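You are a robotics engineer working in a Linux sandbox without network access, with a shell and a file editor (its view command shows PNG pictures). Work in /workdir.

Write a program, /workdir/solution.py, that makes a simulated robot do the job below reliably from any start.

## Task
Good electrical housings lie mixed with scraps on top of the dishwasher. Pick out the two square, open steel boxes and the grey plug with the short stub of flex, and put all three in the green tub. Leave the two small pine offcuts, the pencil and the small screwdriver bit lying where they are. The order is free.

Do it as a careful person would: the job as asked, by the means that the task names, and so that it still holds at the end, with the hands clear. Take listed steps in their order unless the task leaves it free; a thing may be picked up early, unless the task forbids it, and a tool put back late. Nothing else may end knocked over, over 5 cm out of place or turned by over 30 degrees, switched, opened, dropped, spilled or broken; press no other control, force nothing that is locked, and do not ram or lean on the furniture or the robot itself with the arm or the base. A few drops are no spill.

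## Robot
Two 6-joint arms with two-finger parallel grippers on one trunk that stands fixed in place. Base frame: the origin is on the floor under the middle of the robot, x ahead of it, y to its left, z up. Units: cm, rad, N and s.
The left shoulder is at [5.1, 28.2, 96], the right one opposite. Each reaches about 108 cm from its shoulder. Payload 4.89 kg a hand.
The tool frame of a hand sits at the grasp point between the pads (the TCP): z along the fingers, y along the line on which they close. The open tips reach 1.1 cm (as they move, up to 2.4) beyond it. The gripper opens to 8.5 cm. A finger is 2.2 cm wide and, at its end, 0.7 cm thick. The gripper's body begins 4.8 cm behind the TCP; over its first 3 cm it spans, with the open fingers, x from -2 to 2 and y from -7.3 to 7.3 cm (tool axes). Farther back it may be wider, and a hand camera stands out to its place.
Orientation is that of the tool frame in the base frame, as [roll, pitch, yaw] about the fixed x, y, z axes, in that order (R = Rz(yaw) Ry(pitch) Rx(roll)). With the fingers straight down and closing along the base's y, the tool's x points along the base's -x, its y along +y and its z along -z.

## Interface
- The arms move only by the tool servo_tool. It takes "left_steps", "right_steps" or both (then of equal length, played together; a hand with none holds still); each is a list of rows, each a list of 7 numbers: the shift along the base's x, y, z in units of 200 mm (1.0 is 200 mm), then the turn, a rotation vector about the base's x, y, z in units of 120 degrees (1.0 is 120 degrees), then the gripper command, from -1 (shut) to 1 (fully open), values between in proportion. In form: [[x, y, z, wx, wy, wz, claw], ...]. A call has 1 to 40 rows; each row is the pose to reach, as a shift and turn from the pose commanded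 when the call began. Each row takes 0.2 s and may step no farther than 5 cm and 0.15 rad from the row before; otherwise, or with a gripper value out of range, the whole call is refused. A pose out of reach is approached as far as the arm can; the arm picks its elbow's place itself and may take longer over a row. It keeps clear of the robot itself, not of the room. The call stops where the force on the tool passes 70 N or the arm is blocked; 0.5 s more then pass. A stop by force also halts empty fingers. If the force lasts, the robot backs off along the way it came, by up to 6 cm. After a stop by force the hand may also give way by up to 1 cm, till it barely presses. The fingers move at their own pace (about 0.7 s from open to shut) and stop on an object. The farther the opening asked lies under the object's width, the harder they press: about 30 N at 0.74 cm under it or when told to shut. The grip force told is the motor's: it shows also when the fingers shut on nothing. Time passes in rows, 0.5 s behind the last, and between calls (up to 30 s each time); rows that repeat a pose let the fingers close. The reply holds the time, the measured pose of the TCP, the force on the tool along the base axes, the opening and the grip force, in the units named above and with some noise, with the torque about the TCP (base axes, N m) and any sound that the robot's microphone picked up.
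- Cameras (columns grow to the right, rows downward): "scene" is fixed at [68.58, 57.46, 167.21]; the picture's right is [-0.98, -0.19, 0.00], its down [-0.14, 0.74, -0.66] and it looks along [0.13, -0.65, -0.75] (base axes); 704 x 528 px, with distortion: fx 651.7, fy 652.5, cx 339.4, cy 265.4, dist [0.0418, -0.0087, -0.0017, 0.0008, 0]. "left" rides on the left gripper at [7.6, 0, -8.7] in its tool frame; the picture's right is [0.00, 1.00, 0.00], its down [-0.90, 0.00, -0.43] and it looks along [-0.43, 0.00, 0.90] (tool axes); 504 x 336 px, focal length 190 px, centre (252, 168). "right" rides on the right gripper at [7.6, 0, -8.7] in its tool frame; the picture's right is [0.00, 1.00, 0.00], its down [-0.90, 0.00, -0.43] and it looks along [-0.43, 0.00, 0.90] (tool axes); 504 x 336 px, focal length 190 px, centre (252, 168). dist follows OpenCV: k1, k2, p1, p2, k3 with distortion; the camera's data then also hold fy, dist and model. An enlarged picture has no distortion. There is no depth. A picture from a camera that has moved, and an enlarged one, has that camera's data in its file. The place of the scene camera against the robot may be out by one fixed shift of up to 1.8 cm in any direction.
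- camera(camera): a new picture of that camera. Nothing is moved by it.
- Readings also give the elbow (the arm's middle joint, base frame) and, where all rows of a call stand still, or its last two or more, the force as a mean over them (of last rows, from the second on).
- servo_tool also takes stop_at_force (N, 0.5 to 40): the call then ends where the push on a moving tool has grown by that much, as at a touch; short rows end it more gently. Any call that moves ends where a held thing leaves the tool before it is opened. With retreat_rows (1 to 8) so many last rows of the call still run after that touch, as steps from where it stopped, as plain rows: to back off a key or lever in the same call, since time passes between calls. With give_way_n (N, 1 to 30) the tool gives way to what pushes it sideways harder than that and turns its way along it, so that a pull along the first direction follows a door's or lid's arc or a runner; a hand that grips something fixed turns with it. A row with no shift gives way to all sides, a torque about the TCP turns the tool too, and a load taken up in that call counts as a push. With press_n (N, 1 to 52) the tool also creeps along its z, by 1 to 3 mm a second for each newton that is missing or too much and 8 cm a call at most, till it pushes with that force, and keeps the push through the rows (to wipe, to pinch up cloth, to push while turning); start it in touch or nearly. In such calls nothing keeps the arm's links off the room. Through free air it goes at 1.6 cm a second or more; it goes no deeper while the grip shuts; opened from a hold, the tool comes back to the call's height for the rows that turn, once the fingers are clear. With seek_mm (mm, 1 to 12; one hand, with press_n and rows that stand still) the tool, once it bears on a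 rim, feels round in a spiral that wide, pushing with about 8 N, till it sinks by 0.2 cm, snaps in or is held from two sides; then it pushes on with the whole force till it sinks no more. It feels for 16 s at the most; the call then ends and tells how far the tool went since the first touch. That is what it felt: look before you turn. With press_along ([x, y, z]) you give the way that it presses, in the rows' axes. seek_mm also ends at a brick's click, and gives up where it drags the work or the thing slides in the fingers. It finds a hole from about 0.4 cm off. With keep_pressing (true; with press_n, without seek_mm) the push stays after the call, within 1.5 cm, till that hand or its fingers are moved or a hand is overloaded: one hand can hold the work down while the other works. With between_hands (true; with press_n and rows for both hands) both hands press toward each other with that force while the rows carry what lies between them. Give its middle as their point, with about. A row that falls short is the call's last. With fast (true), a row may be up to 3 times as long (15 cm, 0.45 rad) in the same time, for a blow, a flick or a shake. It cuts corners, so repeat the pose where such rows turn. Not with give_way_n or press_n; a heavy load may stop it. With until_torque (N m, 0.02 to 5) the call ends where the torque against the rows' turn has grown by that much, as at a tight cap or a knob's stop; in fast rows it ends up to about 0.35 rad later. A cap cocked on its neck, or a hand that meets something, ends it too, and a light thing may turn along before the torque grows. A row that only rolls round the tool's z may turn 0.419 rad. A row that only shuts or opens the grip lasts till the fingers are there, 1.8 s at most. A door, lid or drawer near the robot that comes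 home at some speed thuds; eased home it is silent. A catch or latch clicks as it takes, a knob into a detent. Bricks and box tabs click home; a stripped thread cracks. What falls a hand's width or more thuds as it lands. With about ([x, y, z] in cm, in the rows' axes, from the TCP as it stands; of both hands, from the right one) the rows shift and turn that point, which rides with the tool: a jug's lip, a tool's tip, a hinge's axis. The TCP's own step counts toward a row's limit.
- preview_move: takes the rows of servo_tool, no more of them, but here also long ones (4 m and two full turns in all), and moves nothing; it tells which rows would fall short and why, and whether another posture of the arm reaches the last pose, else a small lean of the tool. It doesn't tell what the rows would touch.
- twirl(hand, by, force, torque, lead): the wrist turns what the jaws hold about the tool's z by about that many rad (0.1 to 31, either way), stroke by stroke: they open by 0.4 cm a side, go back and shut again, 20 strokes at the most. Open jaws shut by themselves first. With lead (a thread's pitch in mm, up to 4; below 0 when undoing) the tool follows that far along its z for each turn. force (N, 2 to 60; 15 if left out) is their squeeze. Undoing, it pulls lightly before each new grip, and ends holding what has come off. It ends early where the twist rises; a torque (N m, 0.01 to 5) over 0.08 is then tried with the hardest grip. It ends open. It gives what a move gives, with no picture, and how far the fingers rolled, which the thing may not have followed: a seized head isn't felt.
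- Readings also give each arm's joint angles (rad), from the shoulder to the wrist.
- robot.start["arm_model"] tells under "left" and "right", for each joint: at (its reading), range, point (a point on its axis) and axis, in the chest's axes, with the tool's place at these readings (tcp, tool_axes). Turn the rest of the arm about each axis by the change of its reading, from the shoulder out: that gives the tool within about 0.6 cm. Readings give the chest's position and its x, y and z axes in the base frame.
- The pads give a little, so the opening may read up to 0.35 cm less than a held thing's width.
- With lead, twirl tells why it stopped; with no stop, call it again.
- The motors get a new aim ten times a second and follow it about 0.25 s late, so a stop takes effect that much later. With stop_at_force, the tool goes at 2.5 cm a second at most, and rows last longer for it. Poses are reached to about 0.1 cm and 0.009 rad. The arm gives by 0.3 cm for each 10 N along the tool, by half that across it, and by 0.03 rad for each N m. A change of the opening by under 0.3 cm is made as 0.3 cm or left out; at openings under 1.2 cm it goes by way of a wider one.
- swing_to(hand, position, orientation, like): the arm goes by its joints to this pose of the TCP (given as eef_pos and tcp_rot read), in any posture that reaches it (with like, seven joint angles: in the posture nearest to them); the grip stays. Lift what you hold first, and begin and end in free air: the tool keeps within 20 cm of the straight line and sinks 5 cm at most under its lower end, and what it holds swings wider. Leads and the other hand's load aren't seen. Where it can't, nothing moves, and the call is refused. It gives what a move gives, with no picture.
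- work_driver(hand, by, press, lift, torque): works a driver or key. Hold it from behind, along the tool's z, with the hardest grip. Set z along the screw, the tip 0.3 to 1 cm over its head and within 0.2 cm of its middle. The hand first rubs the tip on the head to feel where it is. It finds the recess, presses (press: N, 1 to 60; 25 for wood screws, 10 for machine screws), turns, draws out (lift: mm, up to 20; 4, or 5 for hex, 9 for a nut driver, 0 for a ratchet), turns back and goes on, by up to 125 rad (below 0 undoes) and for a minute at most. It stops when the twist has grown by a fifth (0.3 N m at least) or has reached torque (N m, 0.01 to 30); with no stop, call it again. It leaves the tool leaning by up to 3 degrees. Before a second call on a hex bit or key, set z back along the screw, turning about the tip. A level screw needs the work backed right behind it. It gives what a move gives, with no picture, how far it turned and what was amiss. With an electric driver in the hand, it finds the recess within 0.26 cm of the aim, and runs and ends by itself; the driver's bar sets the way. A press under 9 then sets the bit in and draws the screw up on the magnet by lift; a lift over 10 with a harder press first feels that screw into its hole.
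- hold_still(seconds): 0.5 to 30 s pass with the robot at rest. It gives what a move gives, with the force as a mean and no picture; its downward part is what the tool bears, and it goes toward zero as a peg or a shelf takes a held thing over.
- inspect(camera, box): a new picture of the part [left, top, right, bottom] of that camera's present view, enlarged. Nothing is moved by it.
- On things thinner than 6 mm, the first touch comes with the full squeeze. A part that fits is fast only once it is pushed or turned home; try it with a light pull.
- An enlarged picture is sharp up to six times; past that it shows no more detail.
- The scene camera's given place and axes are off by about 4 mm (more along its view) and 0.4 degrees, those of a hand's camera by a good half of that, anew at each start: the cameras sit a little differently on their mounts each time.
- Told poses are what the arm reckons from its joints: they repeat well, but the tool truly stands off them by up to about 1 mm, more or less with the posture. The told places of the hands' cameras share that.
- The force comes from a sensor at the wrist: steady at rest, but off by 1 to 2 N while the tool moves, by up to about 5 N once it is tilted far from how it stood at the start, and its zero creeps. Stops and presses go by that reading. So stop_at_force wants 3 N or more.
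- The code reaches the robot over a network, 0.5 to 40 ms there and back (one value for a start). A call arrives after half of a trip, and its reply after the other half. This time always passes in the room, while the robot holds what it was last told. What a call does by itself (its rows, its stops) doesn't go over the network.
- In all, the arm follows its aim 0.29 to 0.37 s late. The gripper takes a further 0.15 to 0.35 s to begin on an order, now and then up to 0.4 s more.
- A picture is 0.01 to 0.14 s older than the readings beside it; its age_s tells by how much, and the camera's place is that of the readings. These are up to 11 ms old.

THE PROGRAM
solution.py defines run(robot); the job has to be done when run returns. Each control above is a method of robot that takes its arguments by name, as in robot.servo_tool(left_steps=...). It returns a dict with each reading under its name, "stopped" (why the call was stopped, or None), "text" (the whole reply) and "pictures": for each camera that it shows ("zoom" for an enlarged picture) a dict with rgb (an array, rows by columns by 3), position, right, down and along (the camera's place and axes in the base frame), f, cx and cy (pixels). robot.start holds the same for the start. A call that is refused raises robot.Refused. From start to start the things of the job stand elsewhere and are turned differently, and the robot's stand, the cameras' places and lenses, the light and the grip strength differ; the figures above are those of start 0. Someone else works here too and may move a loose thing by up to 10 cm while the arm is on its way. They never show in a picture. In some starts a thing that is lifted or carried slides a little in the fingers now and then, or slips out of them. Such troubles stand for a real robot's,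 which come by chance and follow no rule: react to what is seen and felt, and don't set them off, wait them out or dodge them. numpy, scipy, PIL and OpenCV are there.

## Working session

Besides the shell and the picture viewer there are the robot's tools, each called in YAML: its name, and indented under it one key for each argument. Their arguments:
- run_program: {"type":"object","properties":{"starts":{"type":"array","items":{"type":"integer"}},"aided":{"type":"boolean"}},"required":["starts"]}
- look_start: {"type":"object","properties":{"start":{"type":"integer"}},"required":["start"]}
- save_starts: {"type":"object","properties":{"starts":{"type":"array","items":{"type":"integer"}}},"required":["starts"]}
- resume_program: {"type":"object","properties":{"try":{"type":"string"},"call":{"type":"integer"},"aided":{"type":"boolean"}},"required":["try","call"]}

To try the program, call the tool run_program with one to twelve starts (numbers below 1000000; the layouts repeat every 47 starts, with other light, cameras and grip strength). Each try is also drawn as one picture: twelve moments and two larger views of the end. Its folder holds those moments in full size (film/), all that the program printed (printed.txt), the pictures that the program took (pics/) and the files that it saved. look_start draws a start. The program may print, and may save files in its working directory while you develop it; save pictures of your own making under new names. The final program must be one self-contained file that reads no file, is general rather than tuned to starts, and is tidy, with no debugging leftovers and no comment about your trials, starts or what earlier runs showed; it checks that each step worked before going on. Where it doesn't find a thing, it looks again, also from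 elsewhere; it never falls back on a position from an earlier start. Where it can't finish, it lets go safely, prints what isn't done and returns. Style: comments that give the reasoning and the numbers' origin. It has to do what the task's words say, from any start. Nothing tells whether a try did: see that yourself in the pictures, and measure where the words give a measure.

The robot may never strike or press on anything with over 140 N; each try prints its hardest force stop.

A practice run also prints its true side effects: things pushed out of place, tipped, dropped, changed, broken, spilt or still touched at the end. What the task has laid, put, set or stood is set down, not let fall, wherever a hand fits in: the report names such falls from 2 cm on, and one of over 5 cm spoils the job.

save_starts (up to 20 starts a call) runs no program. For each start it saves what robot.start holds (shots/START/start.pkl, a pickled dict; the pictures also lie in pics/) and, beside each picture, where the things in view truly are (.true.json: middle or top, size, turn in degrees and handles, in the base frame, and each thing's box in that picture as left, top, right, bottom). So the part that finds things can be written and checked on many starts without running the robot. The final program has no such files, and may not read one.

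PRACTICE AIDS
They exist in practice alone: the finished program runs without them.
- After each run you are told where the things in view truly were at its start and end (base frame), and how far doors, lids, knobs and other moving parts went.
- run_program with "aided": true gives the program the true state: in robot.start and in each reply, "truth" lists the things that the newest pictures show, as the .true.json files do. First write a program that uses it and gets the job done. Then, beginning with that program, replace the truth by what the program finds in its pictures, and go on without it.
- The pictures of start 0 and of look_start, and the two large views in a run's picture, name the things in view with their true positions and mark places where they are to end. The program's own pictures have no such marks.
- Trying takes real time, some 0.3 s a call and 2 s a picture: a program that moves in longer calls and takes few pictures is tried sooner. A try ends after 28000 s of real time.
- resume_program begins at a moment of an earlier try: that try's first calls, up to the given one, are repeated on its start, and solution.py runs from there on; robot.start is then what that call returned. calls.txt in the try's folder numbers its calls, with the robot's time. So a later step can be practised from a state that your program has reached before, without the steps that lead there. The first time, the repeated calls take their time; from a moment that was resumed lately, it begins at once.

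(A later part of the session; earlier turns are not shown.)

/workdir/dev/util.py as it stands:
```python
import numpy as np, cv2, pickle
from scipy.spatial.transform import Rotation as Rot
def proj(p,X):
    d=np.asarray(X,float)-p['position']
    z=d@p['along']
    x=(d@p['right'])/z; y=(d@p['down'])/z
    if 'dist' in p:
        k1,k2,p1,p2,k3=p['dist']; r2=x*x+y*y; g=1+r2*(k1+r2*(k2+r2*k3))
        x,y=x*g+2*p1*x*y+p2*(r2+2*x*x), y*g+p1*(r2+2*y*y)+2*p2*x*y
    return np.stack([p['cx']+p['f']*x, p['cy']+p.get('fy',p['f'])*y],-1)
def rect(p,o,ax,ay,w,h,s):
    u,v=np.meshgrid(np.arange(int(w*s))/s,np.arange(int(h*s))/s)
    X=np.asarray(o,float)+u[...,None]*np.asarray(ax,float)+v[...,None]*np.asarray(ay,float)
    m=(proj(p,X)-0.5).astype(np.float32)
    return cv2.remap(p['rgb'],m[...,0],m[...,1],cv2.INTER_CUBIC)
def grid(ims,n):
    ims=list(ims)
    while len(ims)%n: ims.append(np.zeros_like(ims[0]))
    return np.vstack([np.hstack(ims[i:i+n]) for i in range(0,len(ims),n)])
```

View /workdir/dev/v.png

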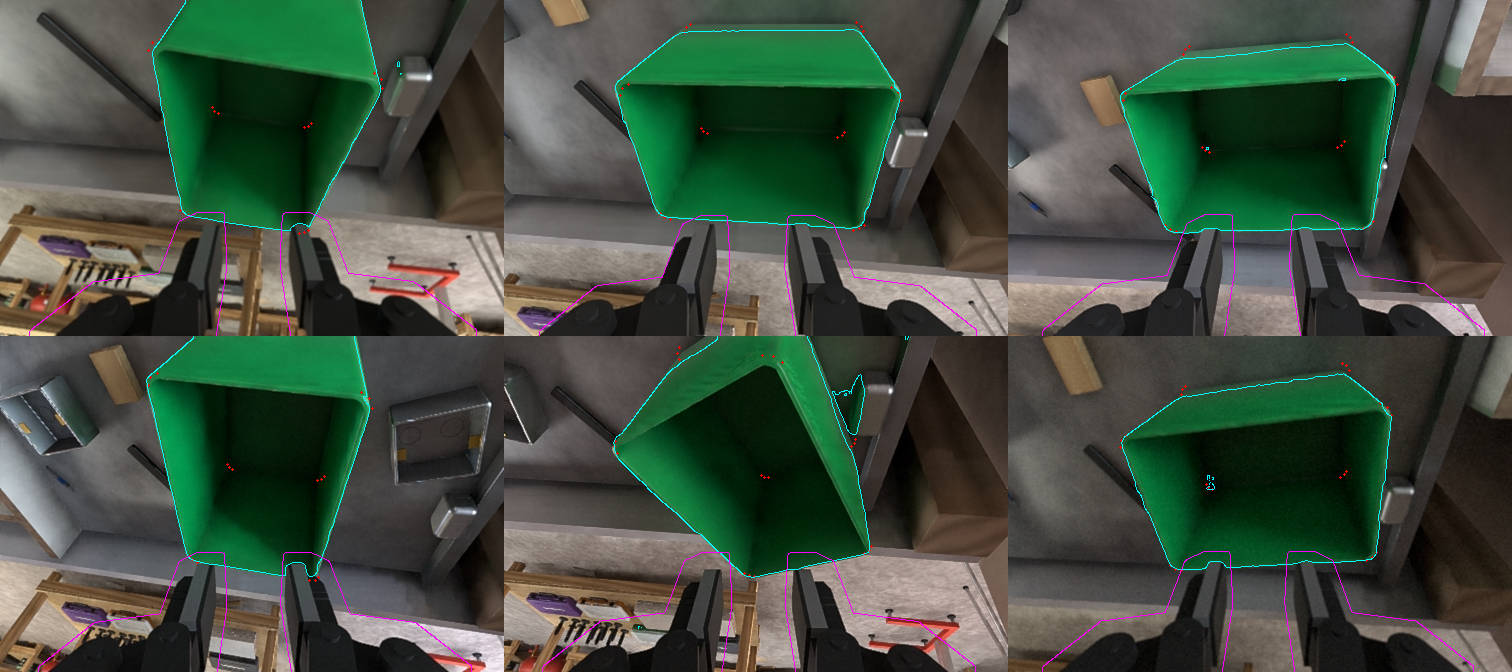

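```bash
cd /workdir && ls -la . src dev && cat src/a_head.py && cat src/b_things.py
```

```text
.:
total 36
drwxr-xr-x  8 agent agent 4096 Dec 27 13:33 .
drwxr-xr-x 22 root  root  4096 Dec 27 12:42 ..
drwxr-xr-x  2 agent agent 4096 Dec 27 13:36 dev
drwxr-xr-x  2 agent agent 4096 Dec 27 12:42 pics
drwxr-xr-x 32 agent agent 4096 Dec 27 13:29 runs
drwxr-xr-x 22 agent agent 4096 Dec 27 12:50 shots
-rw-r--r--  1 agent agent 3091 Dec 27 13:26 solution.py
drwxr-xr-x  2 agent agent 4096 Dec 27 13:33 src
drwxr-xr-x  3 agent agent 4096 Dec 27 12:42 start0

dev:
total 12352
drwxr-xr-x 2 agent agent    4096 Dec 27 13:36 .
drwxr-xr-x 8 agent agent    4096 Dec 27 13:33 ..
-rw-r--r-- 1 agent agent    1752 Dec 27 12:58 base.py
-rw-r--r-- 1 agent agent    2084 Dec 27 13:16 base2.py
-rw-r--r-- 1 agent agent      45 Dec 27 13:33 build.sh
-rw-r--r-- 1 agent agent    1124 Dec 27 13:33 data.py
-rw-r--r-- 1 agent agent 2256757 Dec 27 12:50 m0.png
-rw-r--r-- 1 agent agent 2228436 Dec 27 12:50 m1.png
-rw-r--r-- 1 agent agent    1139 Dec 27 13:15 m1.py
-rw-r--r-- 1 agent agent 2251945 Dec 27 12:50 m2.png
-rw-r--r-- 1 agent agent     908 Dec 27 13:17 m2.py
-rw-r--r-- 1 agent agent 2156109 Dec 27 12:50 m3.png
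-rw-r--r-- 1 agent agent    2294 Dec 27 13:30 m3.py
-rw-r--r-- 1 agent agent 2226853 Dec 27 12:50 m4.png
-rw-r--r-- 1 agent agent    1982 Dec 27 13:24 s1.txt
-rw-r--r-- 1 agent agent    1982 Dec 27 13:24 s2.txt
-rw-r--r-- 1 agent agent   18364 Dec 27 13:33 sol.py
-rw-r--r-- 1 agent agent    4136 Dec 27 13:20 study.py
-rw-r--r-- 1 agent agent     621 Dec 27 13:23 study2.py
-rw-r--r-- 1 agent agent     825 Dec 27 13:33 t1.py
-rw-r--r-- 1 agent agent    1183 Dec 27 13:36 t2.py
-rw-r--r-- 1 agent agent     888 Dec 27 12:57 util.py
-rw-r--r-- 1 agent agent 1426994 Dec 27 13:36 v.png

src:
total 32
drwxr-xr-x 2 agent agent 4096 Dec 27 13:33 .
drwxr-xr-x 8 agent agent 4096 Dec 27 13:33 ..
-rw-r--r-- 1 agent agent 5102 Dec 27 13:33 a_head.py
-rw-r--r-- 1 agent agent 5500 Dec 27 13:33 b_things.py
-rw-r--r-- 1 agent agent 7762 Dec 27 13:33 c_vision.py
"""Put the two steel back boxes and the plug from the dishwasher top into the green tub.

The hand cameras find the dishwasher bay, the tub and the three things by matching their
known outlines.  All that is seen goes into a height map, against which each grip and each
move of the hand is checked.  The tub is narrower than the hand and stands near the end of
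the arm's reach, so the pose in which a thing is set down in it is searched for.  A thing
that the arm nearest to the tub cannot grip well is first laid within its reach.

Units: cm, N and degrees.  Poses are 4 x 4 matrices in the base frame; a thing's own frame
has its origin under its middle, on what it stands on.
"""
import itertools
import math
from dataclasses import dataclass

import cv2
import numpy as np
from scipy import ndimage, optimize
from scipy.spatial.transform import Rotation


# ---------------------------------------------------------------------------- geometry

def pose(x=0.0, y=0.0, z=0.0, **turns):
    """A shift after turns in the order given, e.g. pose(1, 2, 3, ry=10, rz=90)."""
    result = np.eye(4)
    for name, angle in turns.items():
        turn = Rotation.from_euler(name[1], angle, degrees=True).as_matrix()
        result[:3, :3] = turn @ result[:3, :3]
    result[:3, 3] = x, y, z
    return result


def apply(frame, points):
    """Points of a frame (or of a stack of frames) in the frame's parent."""
    return np.asarray(points) @ np.swapaxes(frame[..., :3, :3], -1, -2) + frame[..., None, :3, 3]


def gap(a, b):
    """Distance and angle between two poses."""
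    angle = Rotation.from_matrix(a[:3, :3] @ b[:3, :3].T).magnitude()
    return float(np.linalg.norm(a[:3, 3] - b[:3, 3])), math.degrees(angle)


def trace(corners, spacing=0.7):
    """Points along a polyline."""
    corners = np.asarray(corners, float)
    return np.vstack([np.linspace(a, b, int(np.linalg.norm(b - a) / spacing) + 2)
                      for a, b in zip(corners, corners[1:])])


def prism(profile, axis, low, high):
    """Points on the edges of a prism; the profile lies across the axis (0, 1 or 2)."""
    ends = [np.insert(np.array(profile, float), axis, end, axis=1) for end in (low, high)]
    rings = [trace(np.vstack([end, end[:1]])) for end in ends]
    return np.vstack(rings + [trace(pair) for pair in zip(*ends)])


def block(x0, x1, y0, y1, z0, z1):
    return prism([(x0, y0), (x1, y0), (x1, y1), (x0, y1)], 2, z0, z1)


# ---------------------------------------------------------------------------- the robot

# The arm's measures, from robot.start["arm_model"].
BASE = {"left": np.array([6.0, 42.0]), "right": np.array([6.0, -42.0])}
INWARD = {"left": -1, "right": 1}   # the sign of y toward the other arm
SHOULDER_Z = 96.0
ARM_LENGTH = 81.7                   # upper arm and forearm
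WRIST_ASIDE = 13.4                  # from the forearm's plane inward to the wrist
WRIST_AHEAD = 10.0                  # from the wrist's first joint to its second
TOOL_LENGTH = 24.2                  # from there to the TCP
REACH_RESERVE = 0.7                 # keeps the elbow bent by 15 degrees, where it moves well
MAX_TWIST = 160.0                   # the last joint ends at 175 degrees either way
FULL_OPENING = 8.5
FINGERS_DOWN = pose(ry=180)
CAMERA = np.array([7.6, 0.0, -8.7])


def fingertip(opening):
    """How far the tips stand beyond the TCP: they swing on 5.7 cm links."""
    return math.sqrt(5.7 ** 2 - (opening / 2 - 0.52) ** 2) - 3.2


def finger_parts(opening):
    """The palm and the linkage in the tool frame, measured in side views of the hand."""
    face, tip = opening / 2, fingertip(opening)
    root = tip - 3.8
    elbow_y = np.interp(opening, [0, 5, 8.5], [6.2, 6.85, 6.85])
    elbow_z = np.interp(opening, [0, 5, 8.5], [-6.2, -7.5, -8.6])
    finger = [
        prism([(face, tip), (face + 0.7, tip), (face + 1.25, tip - 0.6), (face + 1.25, root),
               (face, root)], 0, -1.1, 1.1),
        prism([(face + 0.2, root), (face + 2.95, root - 0.55), (face + 3.2, root - 1.1),
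               (elbow_y, elbow_z + 0.3), (elbow_y - 0.3, elbow_z - 0.6), (3.7, -10.1)],
              0, -1.35, 1.35),
        prism([(face + 1.35, root - 1.4), (face + 0.15, root - 1.4), (0.6, -7.6), (2.0, -8.2)],
              0, -1.95, 1.95)]
    palm = prism([(-2, -4.8), (2, -4.8), (4.2, -8), (3.7, -10.1), (-3.7, -10.1), (-4.2, -8)],
                 0, -1.5, 1.5)
    return finger + [part * [1, -1, 1] for part in finger] + [palm]


def hand_points(opening):
    """The whole hand: fingers, camera on its stalk, the block opposite, and the round body."""
    camera = prism([(8.6, -8.25), (9.6, -10.3), (7.35, -11.4), (6.45, -9.35)], 1, -1.3, 1.3)
    stalk = prism([(6.9, -10.2), (3.7, -11.3), (3.7, -12.3), (7.3, -11.1)], 1, -0.6, 0.6)
    body = [(3.75 * math.cos(a), 3.75 * math.sin(a), z)
            for a in np.radians(range(0, 360, 18)) for z in np.arange(-10.1, -20, -1.2)]
    parts = finger_parts(opening) + [camera, stalk, block(-5.45, -3.3, -1.7, 1.7, -11.9, -8.25),
                                     body]
    return np.unique(np.round(np.vstack(parts), 2), axis=0)


# ---------------------------------------------------------------------------- the things
# Sizes were measured in the hand cameras' pictures.

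TOP = 81.2                          # height of the dishwasher's top
TUB_HALF = np.array([8.5, 6.0])
TUB_WALL = 0.4                      # also the thickness of its floor
TUB_HEIGHT = 14.5
BOX_HALF, BOX_WALL, BOX_HEIGHT = 3.6, 0.3, 3.5
PLUG_HALF, PLUG_HEIGHT, PIN_LENGTH = 2.5, 2.4, 1.9
FLEX = np.array([(-1.0, -2.6), (-1.65, -5.3), (-1.3, -6.2), (0.2, -8.1), (1.2, -8.6),
                 (2.2, -8.3), (3.9, -6.6)])
SCRAP_HEIGHT = 1.5                  # the offcuts are the tallest scraps

# What stands round the top, as x0, x1, y0, y1, height, from the middle of the front rail's
# inner edge: front and left rails, a bracket, both cabinets, the back panel, a pillar.
FURNITURE = [(-9, 0.2, -30, 30, 2.0), (0, 47, 27.8, 30.3, 2.2), (30, 35.5, 24.7, 28, 4.0),
             (-11, 48, -90, -29.8, 5.9), (-11, 48, 30.2, 90, 5.9), (46.3, 50, -90, 47, 6.5),
             (20, 52, 46, 90, 150)]
BAY_MIDDLE = np.array([23.0, -1.0])
BAY_HALF = np.array([23.0, 28.8])


@dataclass(eq=False)
class Mark:
    """A level line on a thing, and the cue that shows it in a picture."""
    cue: str
    height: float
    corners: list


@dataclass(eq=False)
class Grip:
    """Where the tool stands in a thing's frame, and how wide the held part is."""
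    tool: np.ndarray
    width: float
    opening: float
    cost: float


@dataclass(eq=False)
class Kind:
    """A thing in one of the ways that it can lie."""
    name: str
    marks: list
    symmetry: int       # it looks the same again after a turn by this angle
    parts: list         # convex solids; the first is the body
    grips: list


@dataclass(eq=False)
class Thing:
    kind: Kind
    pose: np.ndarray
    score: float


def rectangle(half_x, half_y, height, trim):
    """The four edges of a level face, without its rounded corners."""
    x, y = half_x - trim, half_y - trim
    return ([Mark("edge", height, [(side, -y), (side, y)]) for side in (-half_x, half_x)]
            + [Mark("edge", height, [(-x, side), (x, side)]) for side in (-half_y, half_y)])


def grips_at(spots, height, heading, width, opening, cost):
    """Grips with the fingertips at these spots, closing across the heading.

    The hand may be pitched about the closing line, which leaves the pads flat on the thing;
    that lengthens the arm's reach and takes the camera away from what stands near.
    """
    grips = []
    for (x, y), pitch, flip in itertools.product(spots, range(-50, 51, 10), (0, 180)):
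        tips = pose(x, y, height + 0.8 * abs(math.sin(math.radians(pitch))), rz=heading + flip)
        tool = tips @ pose(ry=pitch) @ FINGERS_DOWN @ pose(z=-fingertip(width))
        grips.append(Grip(tool, width, opening, cost + abs(pitch) / 20))
    return grips


def box_kinds():
    half, wall = BOX_HALF, BOX_HALF - BOX_WALL / 2
    solid = [block(-half, half, -half, half, 0, BOX_HEIGHT)]
    rim = rectangle(wall, wall, BOX_HEIGHT, 0.5)
    lugs = [Mark("brass", BOX_HEIGHT - 0.2, [(side, -0.3), (side, 0.3)]) for side in (-2.9, 2.9)]
    # Pinching a wall without a lug keeps the hand slim and lets the box hang far below it.
    pinches = grips_at([(0, -wall), (0, wall)], BOX_HEIGHT - 1.9, 0, BOX_WALL, 3.0, 0.0)
    spans = [grip for heading, spots in ((0, [(-1.8, 0), (0, 0), (1.8, 0)]),
                                         (90, [(0, -1.8), (0, 0), (0, 1.8)]))
             for grip in grips_at(spots, BOX_HEIGHT - 2.1, heading, 2 * half, FULL_OPENING, 3.0)]
    edgewise = (grips_at([(0, 0)], 2 * half - 2.0, 0, BOX_HEIGHT, 6.5, 1.0)
                + grips_at([(0, 0)], 2 * half - 2.0, 90, 2 * half, FULL_OPENING, 3.0))
    return [Kind("box", rim + lugs, 180, solid, pinches + spans),
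            # A box that has slipped from the hand may lie on its face or on a side.
            Kind("box", rim, 90, solid, spans),
            Kind("box", rectangle(half, BOX_HEIGHT / 2, 2 * half, 0.4), 180,
                 [block(-half, half, -BOX_HEIGHT / 2, BOX_HEIGHT / 2, 0, 2 * half)], edgewise)]


def plug_kind(side):
    """The plug with its pins along x; lying on its other face (side -1) it is mirrored."""
    half, flex = PLUG_HALF, FLEX * [1, side]
    marks = rectangle(half, half, PLUG_HEIGHT - 0.7, 0.9) + [
        Mark("pale", PLUG_HEIGHT, [(-1.4, -1.4), (1.4, -1.4), (1.4, 1.4), (-1.4, 1.4)]),
        Mark("brass", 1.3, [(half + 0.9, -1.1), (half + 0.9, 1.1)])]
    marks += [Mark("dark", 0.4, flex[first:first + 3]) for first in (0, 2, 4)]
    parts = [block(-half, half, -half, half, 0, PLUG_HEIGHT),
             block(half, half + PIN_LENGTH, -1.4, 1.4, 0.4, 2.0)]
    for a, b in zip(flex, flex[1:]):
        across = 0.35 * np.array([a[1] - b[1], b[0] - a[0]]) / np.linalg.norm(b - a)
        parts.append(prism([a - across, b - across, b + across, a + across], 2, 0, 0.8))
    # The body is taken beside the flex; against a wall, from its back to its pins.
    grips = (grips_at([(0.8, 0)], 0.6, 0, 2 * half, 7.2, 0.0)
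             + grips_at([(PIN_LENGTH / 2, 0)], 0.5, 90, 2 * half + PIN_LENGTH, FULL_OPENING, 3.0))
    return Kind("plug", marks, 360, parts, grips)


KINDS = {"box": box_kinds(), "plug": [plug_kind(1), plug_kind(-1)]}
BAY_MARKS = ([Mark("edge", 5.6, [(2, y), (20, y)]) for y in (-31.65, -29.9, 30.3, 32.1)]
             + [Mark("edge", 1.5, [(x, -20), (x, 20)]) for x in (-8.2, -7.2, -0.8, 0.1)]
             + [Mark("edge", 2.0, [(2, 28), (20, 28)])])
```

```bash
cd /workdir && cat src/c_vision.py && cat dev/build.sh dev/data.py dev/t1.py
```

```text
# ---------------------------------------------------------------------------- seeing

class View:
    """One picture of a hand camera, and which of its pixels the robot does not cover."""

    def __init__(self, picture, covering):
        self.picture = picture
        rgb = picture["rgb"].astype(np.float32)
        self.log = np.log(rgb + 15)     # contrasts then do not depend on the exposure
        red, green, blue = np.moveaxis(cv2.GaussianBlur(rgb, (0, 0), 1.0), 2, 0)
        self.green = (green - np.maximum(red, blue) > 0.3 * green + 3).astype(np.float32)
        covered = sum(self.shadow(part) for part in covering)
        self.open = (cv2.dilate(covered, np.ones((11, 11))) == 0).astype(np.float32)

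    def project(self, points):
        """Pixel coordinates; what lies behind the camera goes far out of the picture."""
        picture = self.picture
        rays = points - picture["position"]
        scale = picture["f"] / np.maximum(rays @ picture["along"], 0.5)
        return np.stack([picture["cx"] - 0.5 + scale * (rays @ picture["right"]),
                         picture["cy"] - 0.5 + scale * (rays @ picture["down"])], -1)

    def shadow(self, points):
        """The pixels that a convex solid covers."""
        mask = np.zeros(self.green.shape, np.uint8)
        hull = cv2.convexHull(np.round(16 * self.project(points)).astype(np.int32))
        cv2.fillConvexPoly(mask, hull, 255, cv2.LINE_AA, shift=4)
        return mask.astype(np.float32) / 255

    def flatten(self, image, frame, half, scale):
        """An image of this view as it lies on a frame's xy plane: rows along x, columns along y."""
        x, y = np.meshgrid(*[np.arange(-n, n + 1) / scale for n in half], indexing="ij")
        pixels = self.project(apply(frame, np.dstack([x, y, 0 * x]))).astype(np.float32)
        return cv2.remap(image, pixels, None, cv2.INTER_LINEAR)


def blur(image, sigma):
    return cv2.GaussianBlur(image, (0, 0), sigma)


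def cue_maps(views, frame, half, scale):
    """How strongly each cue shows on a plane, from 0 to 1, over the views that see the spot.

    What truly lies on the plane falls on the same spot in all views; all else is thinned out.
    """
    sums, seen = {}, 0.0
    for view in views:
        usable = view.flatten(view.open * (1 - view.green), frame, half, scale) > 0.99
        weight = cv2.erode(usable.astype(np.float32), np.ones((3, 3)), iterations=scale // 3)
        colour = blur(view.flatten(view.log, frame, half, scale), 0.08 * scale)
        grey = colour.mean(axis=2)
        # Edges as the doubled angle of the gradient, so that both flanks of a rim add up.
        dx, dy = (slope * scale for slope in np.gradient(grey))
        xx, yy, xy = (blur(product, 0.12 * scale) for product in (dx * dx, dy * dy, dx * dy))
        energy = xx + yy + 0.35 ** 2    # the top's mottling stays under a slope of 0.35 a cm
        around = blur(grey * weight, 1.5 * scale) / (blur(weight, 1.5 * scale) + 1e-4)
        wider = blur(grey * weight, 4.0 * scale) / (blur(weight, 4.0 * scale) + 1e-4)
        yellow = (colour[..., 0] + colour[..., 1]) / 2 - colour[..., 2]
        cues = {"edge": ((xx - yy) + 2j * xy) / energy,
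                "dark": np.clip((around - grey) / 0.4, 0, 1),
                "pale": np.clip(0.3 + (grey - wider) / 0.4, 0, 1) * (yellow < 0.25),
                "brass": np.clip((yellow - 0.15) / 0.35, 0, 1)}
        for name, cue in cues.items():
            sums[name] = sums.get(name, 0) + weight * cue
        seen = seen + weight
    return {name: total / np.maximum(seen, 1) for name, total in sums.items()}


def match(views, marks, frame, span, yaws, scale):
    """Slide and turn marks over a frame's xy plane, within +-span.

    Gives the best score at each place, and a function from a place's index to its pose.  The
    score is a geometric mean, so every mark has to show, not only a few strong ones.
    """
    span = np.round(np.multiply(span, scale)).astype(int)
    border = int(scale * max(np.linalg.norm(mark.corners, axis=1).max() for mark in marks)) + 2
    maps = {height: cue_maps(views, frame @ pose(z=height), span + border, scale)
            for height in {mark.height for mark in marks}}
    lines = [trace(mark.corners, max(0.5, math.dist(*mark.corners[:2]) / 12)) for mark in marks]
    scores = np.ones((len(yaws), *(2 * span + 1)), np.float32)
    for score, yaw in zip(scores, yaws):
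        turn = pose(rz=yaw)[:2, :2]
        for mark, line in zip(marks, lines):
            cue = maps[mark.height][mark.cue]
            spots = np.round(scale * line @ turn.T).astype(int) + border
            total = sum(cue[i:i + score.shape[0], j:j + score.shape[1]] for i, j in spots)
            if mark.cue == "edge":
                along = complex(*turn @ (line[-1] - line[0]))
                total = -(total * np.complex64((abs(along) / along) ** 2)).real
            score *= np.maximum(total / len(line), 0.04) ** (1 / len(marks))

    def pose_at(index):
        return frame @ pose(*(np.array(index) - span) / scale,
                            rz=yaws[scores[:, index[0], index[1]].argmax()])
    return scores.max(axis=0), pose_at


def peak(scores):
    return np.unravel_index(scores.argmax(), scores.shape)


def refine(views, kind, frame):
    """The thing near this pose, to a millimetre and a degree."""
    scores, pose_at = match(views, kind.marks, frame, (0.8, 0.8), np.arange(-6, 6.1, 1.0), 10)
    return Thing(kind, pose_at(peak(scores)), float(scores.max()))


def find_bay(views):
    """The frame of the dishwasher's top, which the robot faces from about 70 cm, or None."""
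    scores, pose_at = match(views, BAY_MARKS, pose(70, 0, TOP), (14, 16), np.arange(-6, 7, 1.0), 4)
    find_bay.score = scores.max()
    return pose_at(peak(scores)) if scores.max() > 0.2 else None


def find_things(views, kind, frame, span, count):
    """The best few places for a kind of thing."""
    scores, pose_at = match(views, kind.marks, frame, span, np.arange(0, kind.symmetry, 5), 5)
    found = []
    for _ in range(count):
        i, j = peak(scores)
        found.append(refine(views, kind, pose_at((i, j))))
        scores[max(i - 15, 0):i + 16, max(j - 15, 0):j + 16] = 0
    return found


def tub_corners():
    """The tub's hull, with its corners rounded by 1 cm."""
    arc = [np.sign([math.cos(a), math.sin(a)]) * (TUB_HALF - 1) + [math.cos(a), math.sin(a)]
           for a in np.radians(np.arange(15, 360, 30))]
    return np.array([(x, y, z) for x, y in arc for z in (0, TUB_HEIGHT)])


def find_tub(views, around):
    """The pose at which the tub's hull best covers the green pixels, or None."""
    hull = tub_corners()

    def misfit(place):
        points = apply(pose(place[0], place[1], TOP, rz=5 * place[2]), hull)
        wrong = sum((np.abs(view.shadow(points) - view.green) * view.open).sum() for view in views)
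        return wrong / green

    green = sum((view.green * view.open).sum() for view in views)
    if green < 2000:
        return None
    # Every view that sees the middle of the tub sees green there.
    middle = around @ pose(z=TUB_HEIGHT / 2)
    votes = sum(view.flatten((2 * view.green - 1) * view.open, middle, (35, 35), 1)
                for view in views)
    x, y, _ = apply(middle, [[*np.subtract(peak(blur(votes, 4)), 35), 0]])[0]
    fits = [optimize.minimize(misfit, start, method="Nelder-Mead", options={
                "initial_simplex": np.vstack([start, start + 3 * np.eye(3)]),
                "xatol": 0.05, "fatol": 1e-3})
            for start in np.array([(x, y, yaw / 5) for yaw in (0, 45, 90, 135)])]
    best = min(fits, key=lambda fit: fit.fun)
    find_tub.score = best.fun
    return pose(best.x[0], best.x[1], TOP, rz=5 * best.x[2]) if best.fun < 0.35 else None

cd /workdir; cat src/*.py > ${1:-dev/sol.py}
import sys,glob,pickle,time; sys.path.insert(0,'/workdir/dev')
from sol import *
def mkview(l):
    h=l['cam']; st=l['state']; T=np.eye(4); T[:3,3]=st[h+'_eef_pos']; T[:3,:3]=Rotation.from_euler('xyz',st[h+'_tcp_rot']).as_matrix()
    return View(l['pic'],[apply(T,p) for p in finger_parts(st[h+'_width'])])
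def truths(L):
    d={}
    for l in L:
        for t in l['truth']: d[(t['name'],tuple(t['centre']))]=t
    out={'box':[],'plug':[],'tub':[],'bay':[]}
    for t in d.values():
        c=t['centre']
        if 'back box' in t['name']: out['box'].append(pose(c[0],c[1],TOP,rz=t['yaw']))
        if 'plug' in t['name']: out['plug'].append(pose(c[0],c[1],TOP,rz=t['yaw'])@pose(-.95,3.55))
        if 'green tub' in t['name']: out['tub'].append(pose(c[0],c[1],TOP,rz=t['yaw']))
        if 'dial' in t['name']: out['bay'].append(pose(c[0]+10,c[1]-4.6,TOP))
    return out
def err(T,Ts,sym):
    if T is None: return 'NONE'
    t=min(Ts,key=lambda t:gap(t,T)[0]); d=T[:2,3]-t[:2,3]
    a=np.degrees(np.arctan2(T[1,0],T[0,0])-np.arctan2(t[1,0],t[0,0])); a=(a+sym/2)%sym-sym/2
    return f'{d[0]:+.1f},{d[1]:+.1f},{a:+.0f}'
from data import *
for f in sorted(glob.glob(sys.argv[1]+'/log.pkl')):
    L=pickle.load(open(f,'rb')); tr=truths(L); V=[mkview(l) for l in L if l['name']=='survey']
    t0=time.time(); bay=find_bay(V); t1=time.time(); tub=find_tub(V,bay@pose(*BAY_MIDDLE)); t2=time.time()
    print(f.split('/')[1],'bay',err(bay,tr['bay'],360),f'{find_bay.score:.2f} tub',err(tub,tr['tub'],180),f'{find_tub.score:.2f}',end=' ')
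    out=''
    for name,ks in KINDS.items():
        for i,k in enumerate(ks):
            F=find_things(V,k,bay@pose(*BAY_MIDDLE),BAY_HALF-1.5,3 if name=='box' and i<2 else 1)
            out+=f' | {name}{i} '+' '.join(f'{t.score:.2f}'+(f'({err(t.pose,tr[name],k.symmetry)})' if i==0 and j<len(tr[name]) else '') for j,t in enumerate(F))
    print(out,f'{t1-t0:.1f} {t2-t1:.1f} {time.time()-t2:.1f}',flush=True)
```

```bash
cd /workdir && cat dev/study.py && cat solution.py && cat dev/t2.py
```

```text
import numpy as np, json, itertools, math, sys
from scipy.spatial.transform import Rotation as Rot
from scipy.optimize import differential_evolution
DOWN=np.array([[-1.,0,0],[0,1,0],[0,0,-1]])
def line(a,b,s=0.7):
    a=np.array(a,float);b=np.array(b,float); return np.linspace(a,b,int(np.linalg.norm(b-a)/s)+2)
def prism(poly,half,axis):
    P=[]
    for i in range(len(poly)):
        a,b=poly[i-1],poly[i]
        for s in(-half,half): P.append(line([s,*a],[s,*b]))
        P.append(line([-half,*b],[half,*b]))
    P=np.vstack(P); P[:,2]*=-1
    return P if axis=='x' else P[:,[1,0,2]]
def hand(w):
    y=w/2+.75; b=7.6-math.sqrt(5.7**2-(y-1.27)**2); tip=b-4.4
    ey,eb=np.interp(w,[0,5,8.5],[6.2,6.85,6.85]),np.interp(w,[0,5,8.5],[6.2,7.5,8.6])
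    F=[prism([(w/2,tip),(w/2+.7,tip),(w/2+1.25,tip+.6),(w/2+1.25,b-.6),(w/2,b-.6)],1.1,'x'),
       prism([(y,b-.6),(y+2.2,b-.05),(y+2.45,b+.5),(ey,eb-.3),(ey-.3,eb+.6),(3.7,10.1)],1.35,'x'),
       prism([(y+.6,b+.8),(y-.6,b+.8),(0.6,7.6),(2,8.2)],1.95,'x')]
    F=np.vstack(F)
    P=[F,F*[1,-1,1],prism([(-2,4.8),(2,4.8),(4.2,8),(3.7,10.1),(-3.7,10.1),(-4.2,8)],1.5,'x'),
       prism([(-3.3,8.25),(-5.45,8.25),(-5.45,11.9),(-3.3,11.9)],1.7,'y'),
       prism([(8.6,8.25),(9.6,10.3),(7.35,11.4),(6.45,9.35)],1.3,'y'),
       prism([(6.9,10.2),(3.7,11.3),(3.7,12.3),(7.3,11.1)],.6,'y')]
    a=np.arange(20)*np.pi/10
    for b in (10.1,11,12,13,14,15,16.5,18,20): P.append(np.c_[3.75*np.cos(a),3.75*np.sin(a),np.full(20,-b)])
    return np.unique(np.round(np.vstack(P),2),axis=0)
def slack(p,R,side=-1):
    z=R[...,:,2]; W=p-24.2*z; d=W[...,:2]-[6,-42*side]; r=np.hypot(d[...,0],d[...,1])
    az=np.arctan2(d[...,1],d[...,0])-side*np.arcsin(13.4/r)
    n=np.stack([-np.sin(az),np.cos(az),0*az],-1); u=np.cross(z,n); u/=np.linalg.norm(u,axis=-1,keepdims=True)
    rho=np.sqrt(r*r-13.4**2)-10*(u[...,0]*np.cos(az)+u[...,1]*np.sin(az))
    return 81.7-np.hypot(rho,W[...,2]-10*u[...,2]-96)
H=hand(1.2); print(len(H))
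BOX=np.array(list(itertools.product((-3.6,3.6),(-3.6,3.6),(-1.75,1.75))))
def study(c,yaw,m,maxtilt,fam):
    T=Rot.from_euler('z',yaw,degrees=True).as_matrix()
    def f(v,info=False):
        v=np.atleast_2d(v.T)
        x,y,byaw,tx,ty,pitch,u,dz=v.T
        Rb=(Rot.from_rotvec(np.radians(np.c_[tx,ty,0*tx]))*Rot.from_euler('z',byaw+fam[0],degrees=True)).as_matrix()
        Rg=Rot.from_euler('y',pitch,degrees=True).as_matrix()@DOWN
        dep=1.5
        pg=np.c_[u,0*u+3.45*fam[1],0*u+1.75-dep]-2.45*Rg[:,:,2]
        pen=np.maximum(0,np.abs(u+np.tan(np.radians(pitch))*dep)+1.1/np.cos(np.radians(pitch))-2.8)*10
        R=Rb@Rg; cb=np.c_[x,y,0*x]; p=cb+np.einsum('nij,nj->ni',Rb,pg)
        hp=np.einsum('nij,kj->nki',R,H)+p[:,None]
        bp=np.einsum('nij,kj->nki',Rb,BOX)+cb[:,None]
        ax,ay=np.abs(hp[...,0]),np.abs(hp[...,1])
        wall=(ax<8.5+m)&(ay<6+m)&~((ax<8.1-m)&(ay<5.6-m))
        z=np.where(wall,95.7+.3-hp[...,2],0).max(1)
        z=np.maximum(z,81.6-bp[...,2].min(1))+dz
        pen+=10*np.maximum(0,np.abs(bp[...,0]).max(1)-8.1+m)+10*np.maximum(0,np.abs(bp[...,1]).max(1)-5.6+m)
        P=p@T.T+[c[0],c[1],0]; P[:,2]+=z
        s=slack(P,T@R); pen+=5*np.maximum(0,.7-s)
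        tilt=np.hypot(tx,ty); pen+=np.maximum(0,tilt-maxtilt)+.01*tilt
        if info: return f'drop {z[0]-83.35:.1f} pen {pen[0]:.1f} fam {fam} xy {x[0]:.1f},{y[0]:.1f} byaw {byaw[0]:.0f} tilt {tx[0]:.0f},{ty[0]:.0f} pitch {pitch[0]:.0f} u {u[0]:.1f} slack {s[0]:.1f} lean {np.degrees(np.arccos(-R[0,2,2])):.0f}'
        return z-83.35+pen
    r=differential_evolution(f,[(-4.5,4.5),(-2,2),(-45,45),(-maxtilt,maxtilt),(-maxtilt,maxtilt),(-45,45),(-1.8,1.8),(0,1)],vectorized=True,updating='deferred',popsize=12,maxiter=120,seed=0,polish=False,tol=1e-3)
    return r.fun,f(r.x,True)
if __name__=='__main__':
  for s in map(int,sys.argv[1:]):
    t=[t for t in json.load(open(f'shots/{s}/pics/000_scene.true.json'))['things'] if 'tub' in t['name']][0]
    print(s,t['centre'],t['yaw'])
    for mt in (15,45):
        res=sorted(study(t['centre'],t['yaw'],.6,mt,(a,b)) for a in (0,90,180,270) for b in (-1,1))
        for r in res[:2]: print('   ',mt,r[1],flush=True)
import numpy as np, pickle, math
from scipy.spatial.transform import Rotation as Rot
DOWN=np.array([[-1.,0,0],[0,1,0],[0,0,-1]])
def Rz(a): return Rot.from_euler('z',a,degrees=True).as_matrix()
def Ry(a): return Rot.from_euler('y',a,degrees=True).as_matrix()
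def Rx(a): return Rot.from_euler('x',a,degrees=True).as_matrix()
class Bot:
    def __init__(s,robot):
        s.r=robot; s.last=robot.start; s.claw={'left':1.,'right':1.}; s.log=[]
    def pose(s,h):
        return np.array(s.last[h+'_eef_pos'],float),Rot.from_euler('xyz',s.last[h+'_tcp_rot']).as_matrix()
    def move(s,h,p=None,R=None,w=None,step=4.0,hold=1,**kw):
        p0,R0=s.pose(h)
        p=p0 if p is None else np.array(p,float); R=R0 if R is None else R
        if w is not None: s.claw[h]=w/8.5*2-1
        rv=Rot.from_matrix(R@R0.T).as_rotvec()
        n=max(1,int(math.ceil(max(np.linalg.norm(p-p0)/step,np.linalg.norm(rv)/0.13))))
        rows=[list((p-p0)*k/n/20)+list(rv*k/n/(2*np.pi/3))+[s.claw[h]] for k in list(range(1,n+1))+[n]*hold]
        s.last=s.r.servo_tool(**{h+'_steps':[[float(v) for v in r] for r in rows]},**kw)
        q,Q=s.pose(h)

        return s.last
    def snap(s,cam,box=None,name=''):
        r=s.r.camera(camera=cam) if box is None else s.r.inspect(camera=cam,box=box)
        p=r['pictures']['zoom' if box is not None else cam]
        s.log.append(dict(name=name,cam=cam,box=box,pic=p,state={k:v for k,v in s.last.items() if k not in('pictures','arm_model')},truth=r.get('truth')))

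        return p
    def save(s): pickle.dump(s.log,open('log.pkl','wb'))
BASE={'left':np.array([6.,42]),'right':np.array([6.,-42])}
def lean(h,p,a,yaw=0):
    d=np.array(p[:2])-BASE[h]; d/=np.linalg.norm(d)
    return Rot.from_rotvec(np.radians(a)*np.array([d[1],-d[0],0])).as_matrix()@Rz(yaw)@DOWN
def crop(b,h,c,r):
    p,R=b.pose(h)
    cam=p+R@[7.6,0,-8.7]; d=R.T@(np.array(c)-cam)
    z=d@[-.43,0,.903]; u=252+190*d[1]/z; v=168+190*(d@[-.903,0,-.43])/z
    s=min(168,190*r/z)
    u=np.clip(u,1.5*s,504-1.5*s); v=np.clip(v,s,336-s)
    return [int(u-1.5*s),int(v-s),int(u+1.5*s),int(v+s)]
def run(robot):
    b=Bot(robot)
    T=robot.start['truth']
    rng=np.random.default_rng(int(abs(T[0]['centre'][0]*100)))
    for h,s in (('right',-1),('left',1)):
        for p,a in (([72,17*s,116],4),([88,14*s,113],22)):
            b.move(h,p,Ry(-a)@DOWN)
            b.snap(h,[114,0,450,224] if s<0 else [54,0,390,224],name='survey')
        for t in T:
            if ('box' in t['name'] or 'plug' in t['name']) and t['centre'][1]*s>0:
                c=np.array(t['centre']); d=np.linalg.norm(c[:2]-BASE[h])
                a=np.clip((d-84)*2,0,35)
                R=lean(h,c,a,rng.uniform(-120,120))
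                top=c.copy(); top[2]=t['foot_top_z'][1]
                p=top-R[:,2]*(10 if s<0 else 15)
                b.move(h,[75,p[1],108],Ry(-12)@DOWN,w=8.5)
                b.move(h,p,R,w=3 if 'plug' not in t['name'] else 7)
                b.snap(h,crop(b,h,top,12),name=t['name'])
                b.move(h,[75,p[1],110],Ry(-12)@DOWN,w=8.5)
        b.move(h,[48,25*s,118],DOWN)
    b.save()
from data import *
from util import grid
ims=[]
for f in sorted(glob.glob('runs/00[79]_*/log.pkl')):
    L=pickle.load(open(f,'rb')); tr=truths(L); out=f.split('/')[1]
    for l in L:
        if l['name']=='survey': continue
        v=mkview(l); name='box' if 'box' in l['name'] else 'plug' if 'plug' in l['name'] else 'tub'
        p=np.array(l['state'][l['cam']+'_eef_pos']); t=min(tr[name],key=lambda t:np.linalg.norm(t[:3,3]-p)); fr=pose(t[0,3],t[1,3],TOP)
        if name=='tub':
            T=find_tub([v],fr); out+=f' | tub {err(T,[t],180)} {find_tub.score:.2f}'
            im=l['pic']['rgb'][:,:,::-1].copy()
            for u in v.project(apply(t,tub_corners())): cv2.circle(im,tuple(np.round(u).astype(int)),1,(0,0,255),-1)
            im[(cv2.Canny((v.green*255).astype(np.uint8),50,100)>0)]=(255,255,0)
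            im[(cv2.Canny((v.open*255).astype(np.uint8),50,100)>0)]=(255,0,255)
            ims.append(im)
        else:
            F=[find_things([v],k,fr,(7,7),1)[0] for k in KINDS[name]]
            out+=f' | {name} {err(F[0].pose,[t],F[0].kind.symmetry)} '+' '.join(f'{x.score:.2f}' for x in F)
    print(out,flush=True)
cv2.imwrite('dev/v.png',grid(ims[:6],3))
```

View /workdir/start0/pics/000_scene.png

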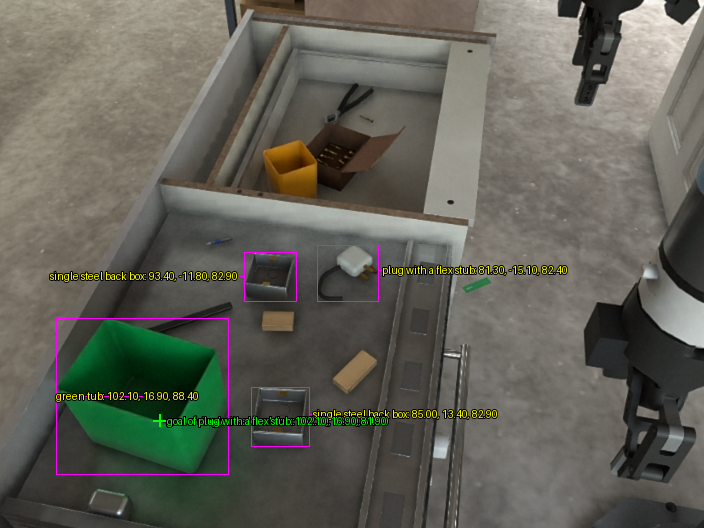

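```bash
cd /workdir && ls runs && cat > dev/moved.py <<'E'
import glob,pickle,numpy as np
for f in sorted(glob.glob('runs/*/log.pkl')):
    L=pickle.load(open(f,'rb')); d={}
    for i,l in enumerate(L):
        for t in (l.get('truth') or []):
            d.setdefault(t['name'],{}).setdefault(tuple(np.round(t['centre'],0)),i)
    out={k:v for k,v in d.items() if len(v)>(2 if ('back box' in k or 'offcut' in k) else 1)}
    if out: print(f,{k:{tuple(map(float,a)):b for a,b in v.items()} for k,v in out.items()})
E
python dev/moved.py; ls runs/004* runs/005* runs/006* runs/00[456]*/pics | head -80
```

```text
002_start0
003_start3
004_start3
005_start3
006_start3
007_start0
007_start1
007_start10
007_start11
007_start2
007_start3
007_start4
007_start5
007_start6
007_start7
007_start8
007_start9
008_start47
009_start52
009_start55
009_start56
009_start58
009_start59
009_start60
009_start61
009_start62
009_start63
009_start64
009_start65
009_start66
runs/006_start3/log.pkl {'single steel back box': {(75.0, 24.0, 101.0): 0, (91.0, -20.0, 83.0): 0, (92.0, 19.0, 101.0): 1, (92.0, 19.0, 92.0): 2, (93.0, 19.0, 83.0): 3}}
runs/007_start5/log.pkl {'thirty millimetre wood screw': {(83.0, -56.0, 75.0): 2, (83.0, -58.0, 75.0): 2, (88.0, -59.0, 75.0): 2, (82.0, -60.0, 75.0): 2, (87.0, -61.0, 75.0): 2, (82.0, -61.0, 75.0): 2, (88.0, -57.0, 75.0): 8}}
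runs/007_start7/log.pkl {'thirty millimetre wood screw': {(88.0, -55.0, 75.0): 3, (88.0, -59.0, 75.0): 3, (87.0, -61.0, 75.0): 3}}
runs/007_start8/log.pkl {'thirty millimetre wood screw': {(88.0, -59.0, 75.0): 8, (87.0, -61.0, 75.0): 8}}
runs/008_start47/log.pkl {'thirty millimetre wood screw': {(88.0, -50.0, 75.0): 5, (93.0, -50.0, 75.0): 5, (88.0, -53.0, 75.0): 5, (87.0, -54.0, 75.0): 5, (86.0, -56.0, 75.0): 5}}
runs/009_start55/log.pkl {'thirty millimetre wood screw': {(83.0, -58.0, 75.0): 3, (88.0, -57.0, 75.0): 3, (82.0, -60.0, 75.0): 3, (88.0, -59.0, 75.0): 3, (87.0, -61.0, 75.0): 3}}
runs/009_start58/log.pkl {'thirty millimetre wood screw': {(92.0, -66.0, 75.0): 2, (86.0, -66.0, 75.0): 2}}
runs/009_start62/log.pkl {'thirty millimetre wood screw': {(88.0, -56.0, 75.0): 2, (88.0, -58.0, 75.0): 2, (93.0, -59.0, 75.0): 2, (87.0, -60.0, 75.0): 2, (92.0, -61.0, 75.0): 2, (86.0, -61.0, 75.0): 2}}
runs/009_start63/log.pkl {'thirty millimetre wood screw': {(82.0, -54.0, 75.0): 3, (86.0, -58.0, 75.0): 3}}
runs/009_start64/log.pkl {'thirty millimetre wood screw': {(88.0, -56.0, 75.0): 2, (93.0, -57.0, 75.0): 2, (88.0, -58.0, 75.0): 2}}
runs/009_start65/log.pkl {'thirty millimetre wood screw': {(83.0, -58.0, 75.0): 2, (88.0, -59.0, 75.0): 2, (82.0, -60.0, 75.0): 2, (87.0, -61.0, 75.0): 2, (82.0, -61.0, 75.0): 2, (86.0, -63.0, 75.0): 2}}
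runs/004_start3:
calls.txt
film
film.png
log.pkl
pics
printed.txt
solution.py

runs/004_start3/pics:
000_left.json
000_left.png
000_right.json
000_right.png
000_scene.json
000_scene.png
002_zoom.json
002_zoom.png
006_left.json
006_left.png
008_left.json
008_left.png
011_left.json
011_left.png
014_left.json
014_left.png
016_left.json
016_left.png
020_left.json
020_left.png

runs/005_start3:
calls.txt
film
film.png
log.pkl
pics
printed.txt
solution.py

runs/005_start3/pics:
000_left.json
000_left.png
000_right.json
000_right.png
000_scene.json
000_scene.png
009_left.json
009_left.png
021_left.json
021_left.png
032_left.json
032_left.png
044_left.json
044_left.png
055_left.json
055_left.png

runs/006_start3:
calls.txt
film
film.png
log.pkl
pics
printed.txt
solution.py

runs/006_start3/pics:
000_left.json
000_left.png
000_right.json
000_right.png
000_scene.json
000_scene.png
007_left.json
007_left.png
009_left.json
009_left.png
012_left.json
012_left.png
```

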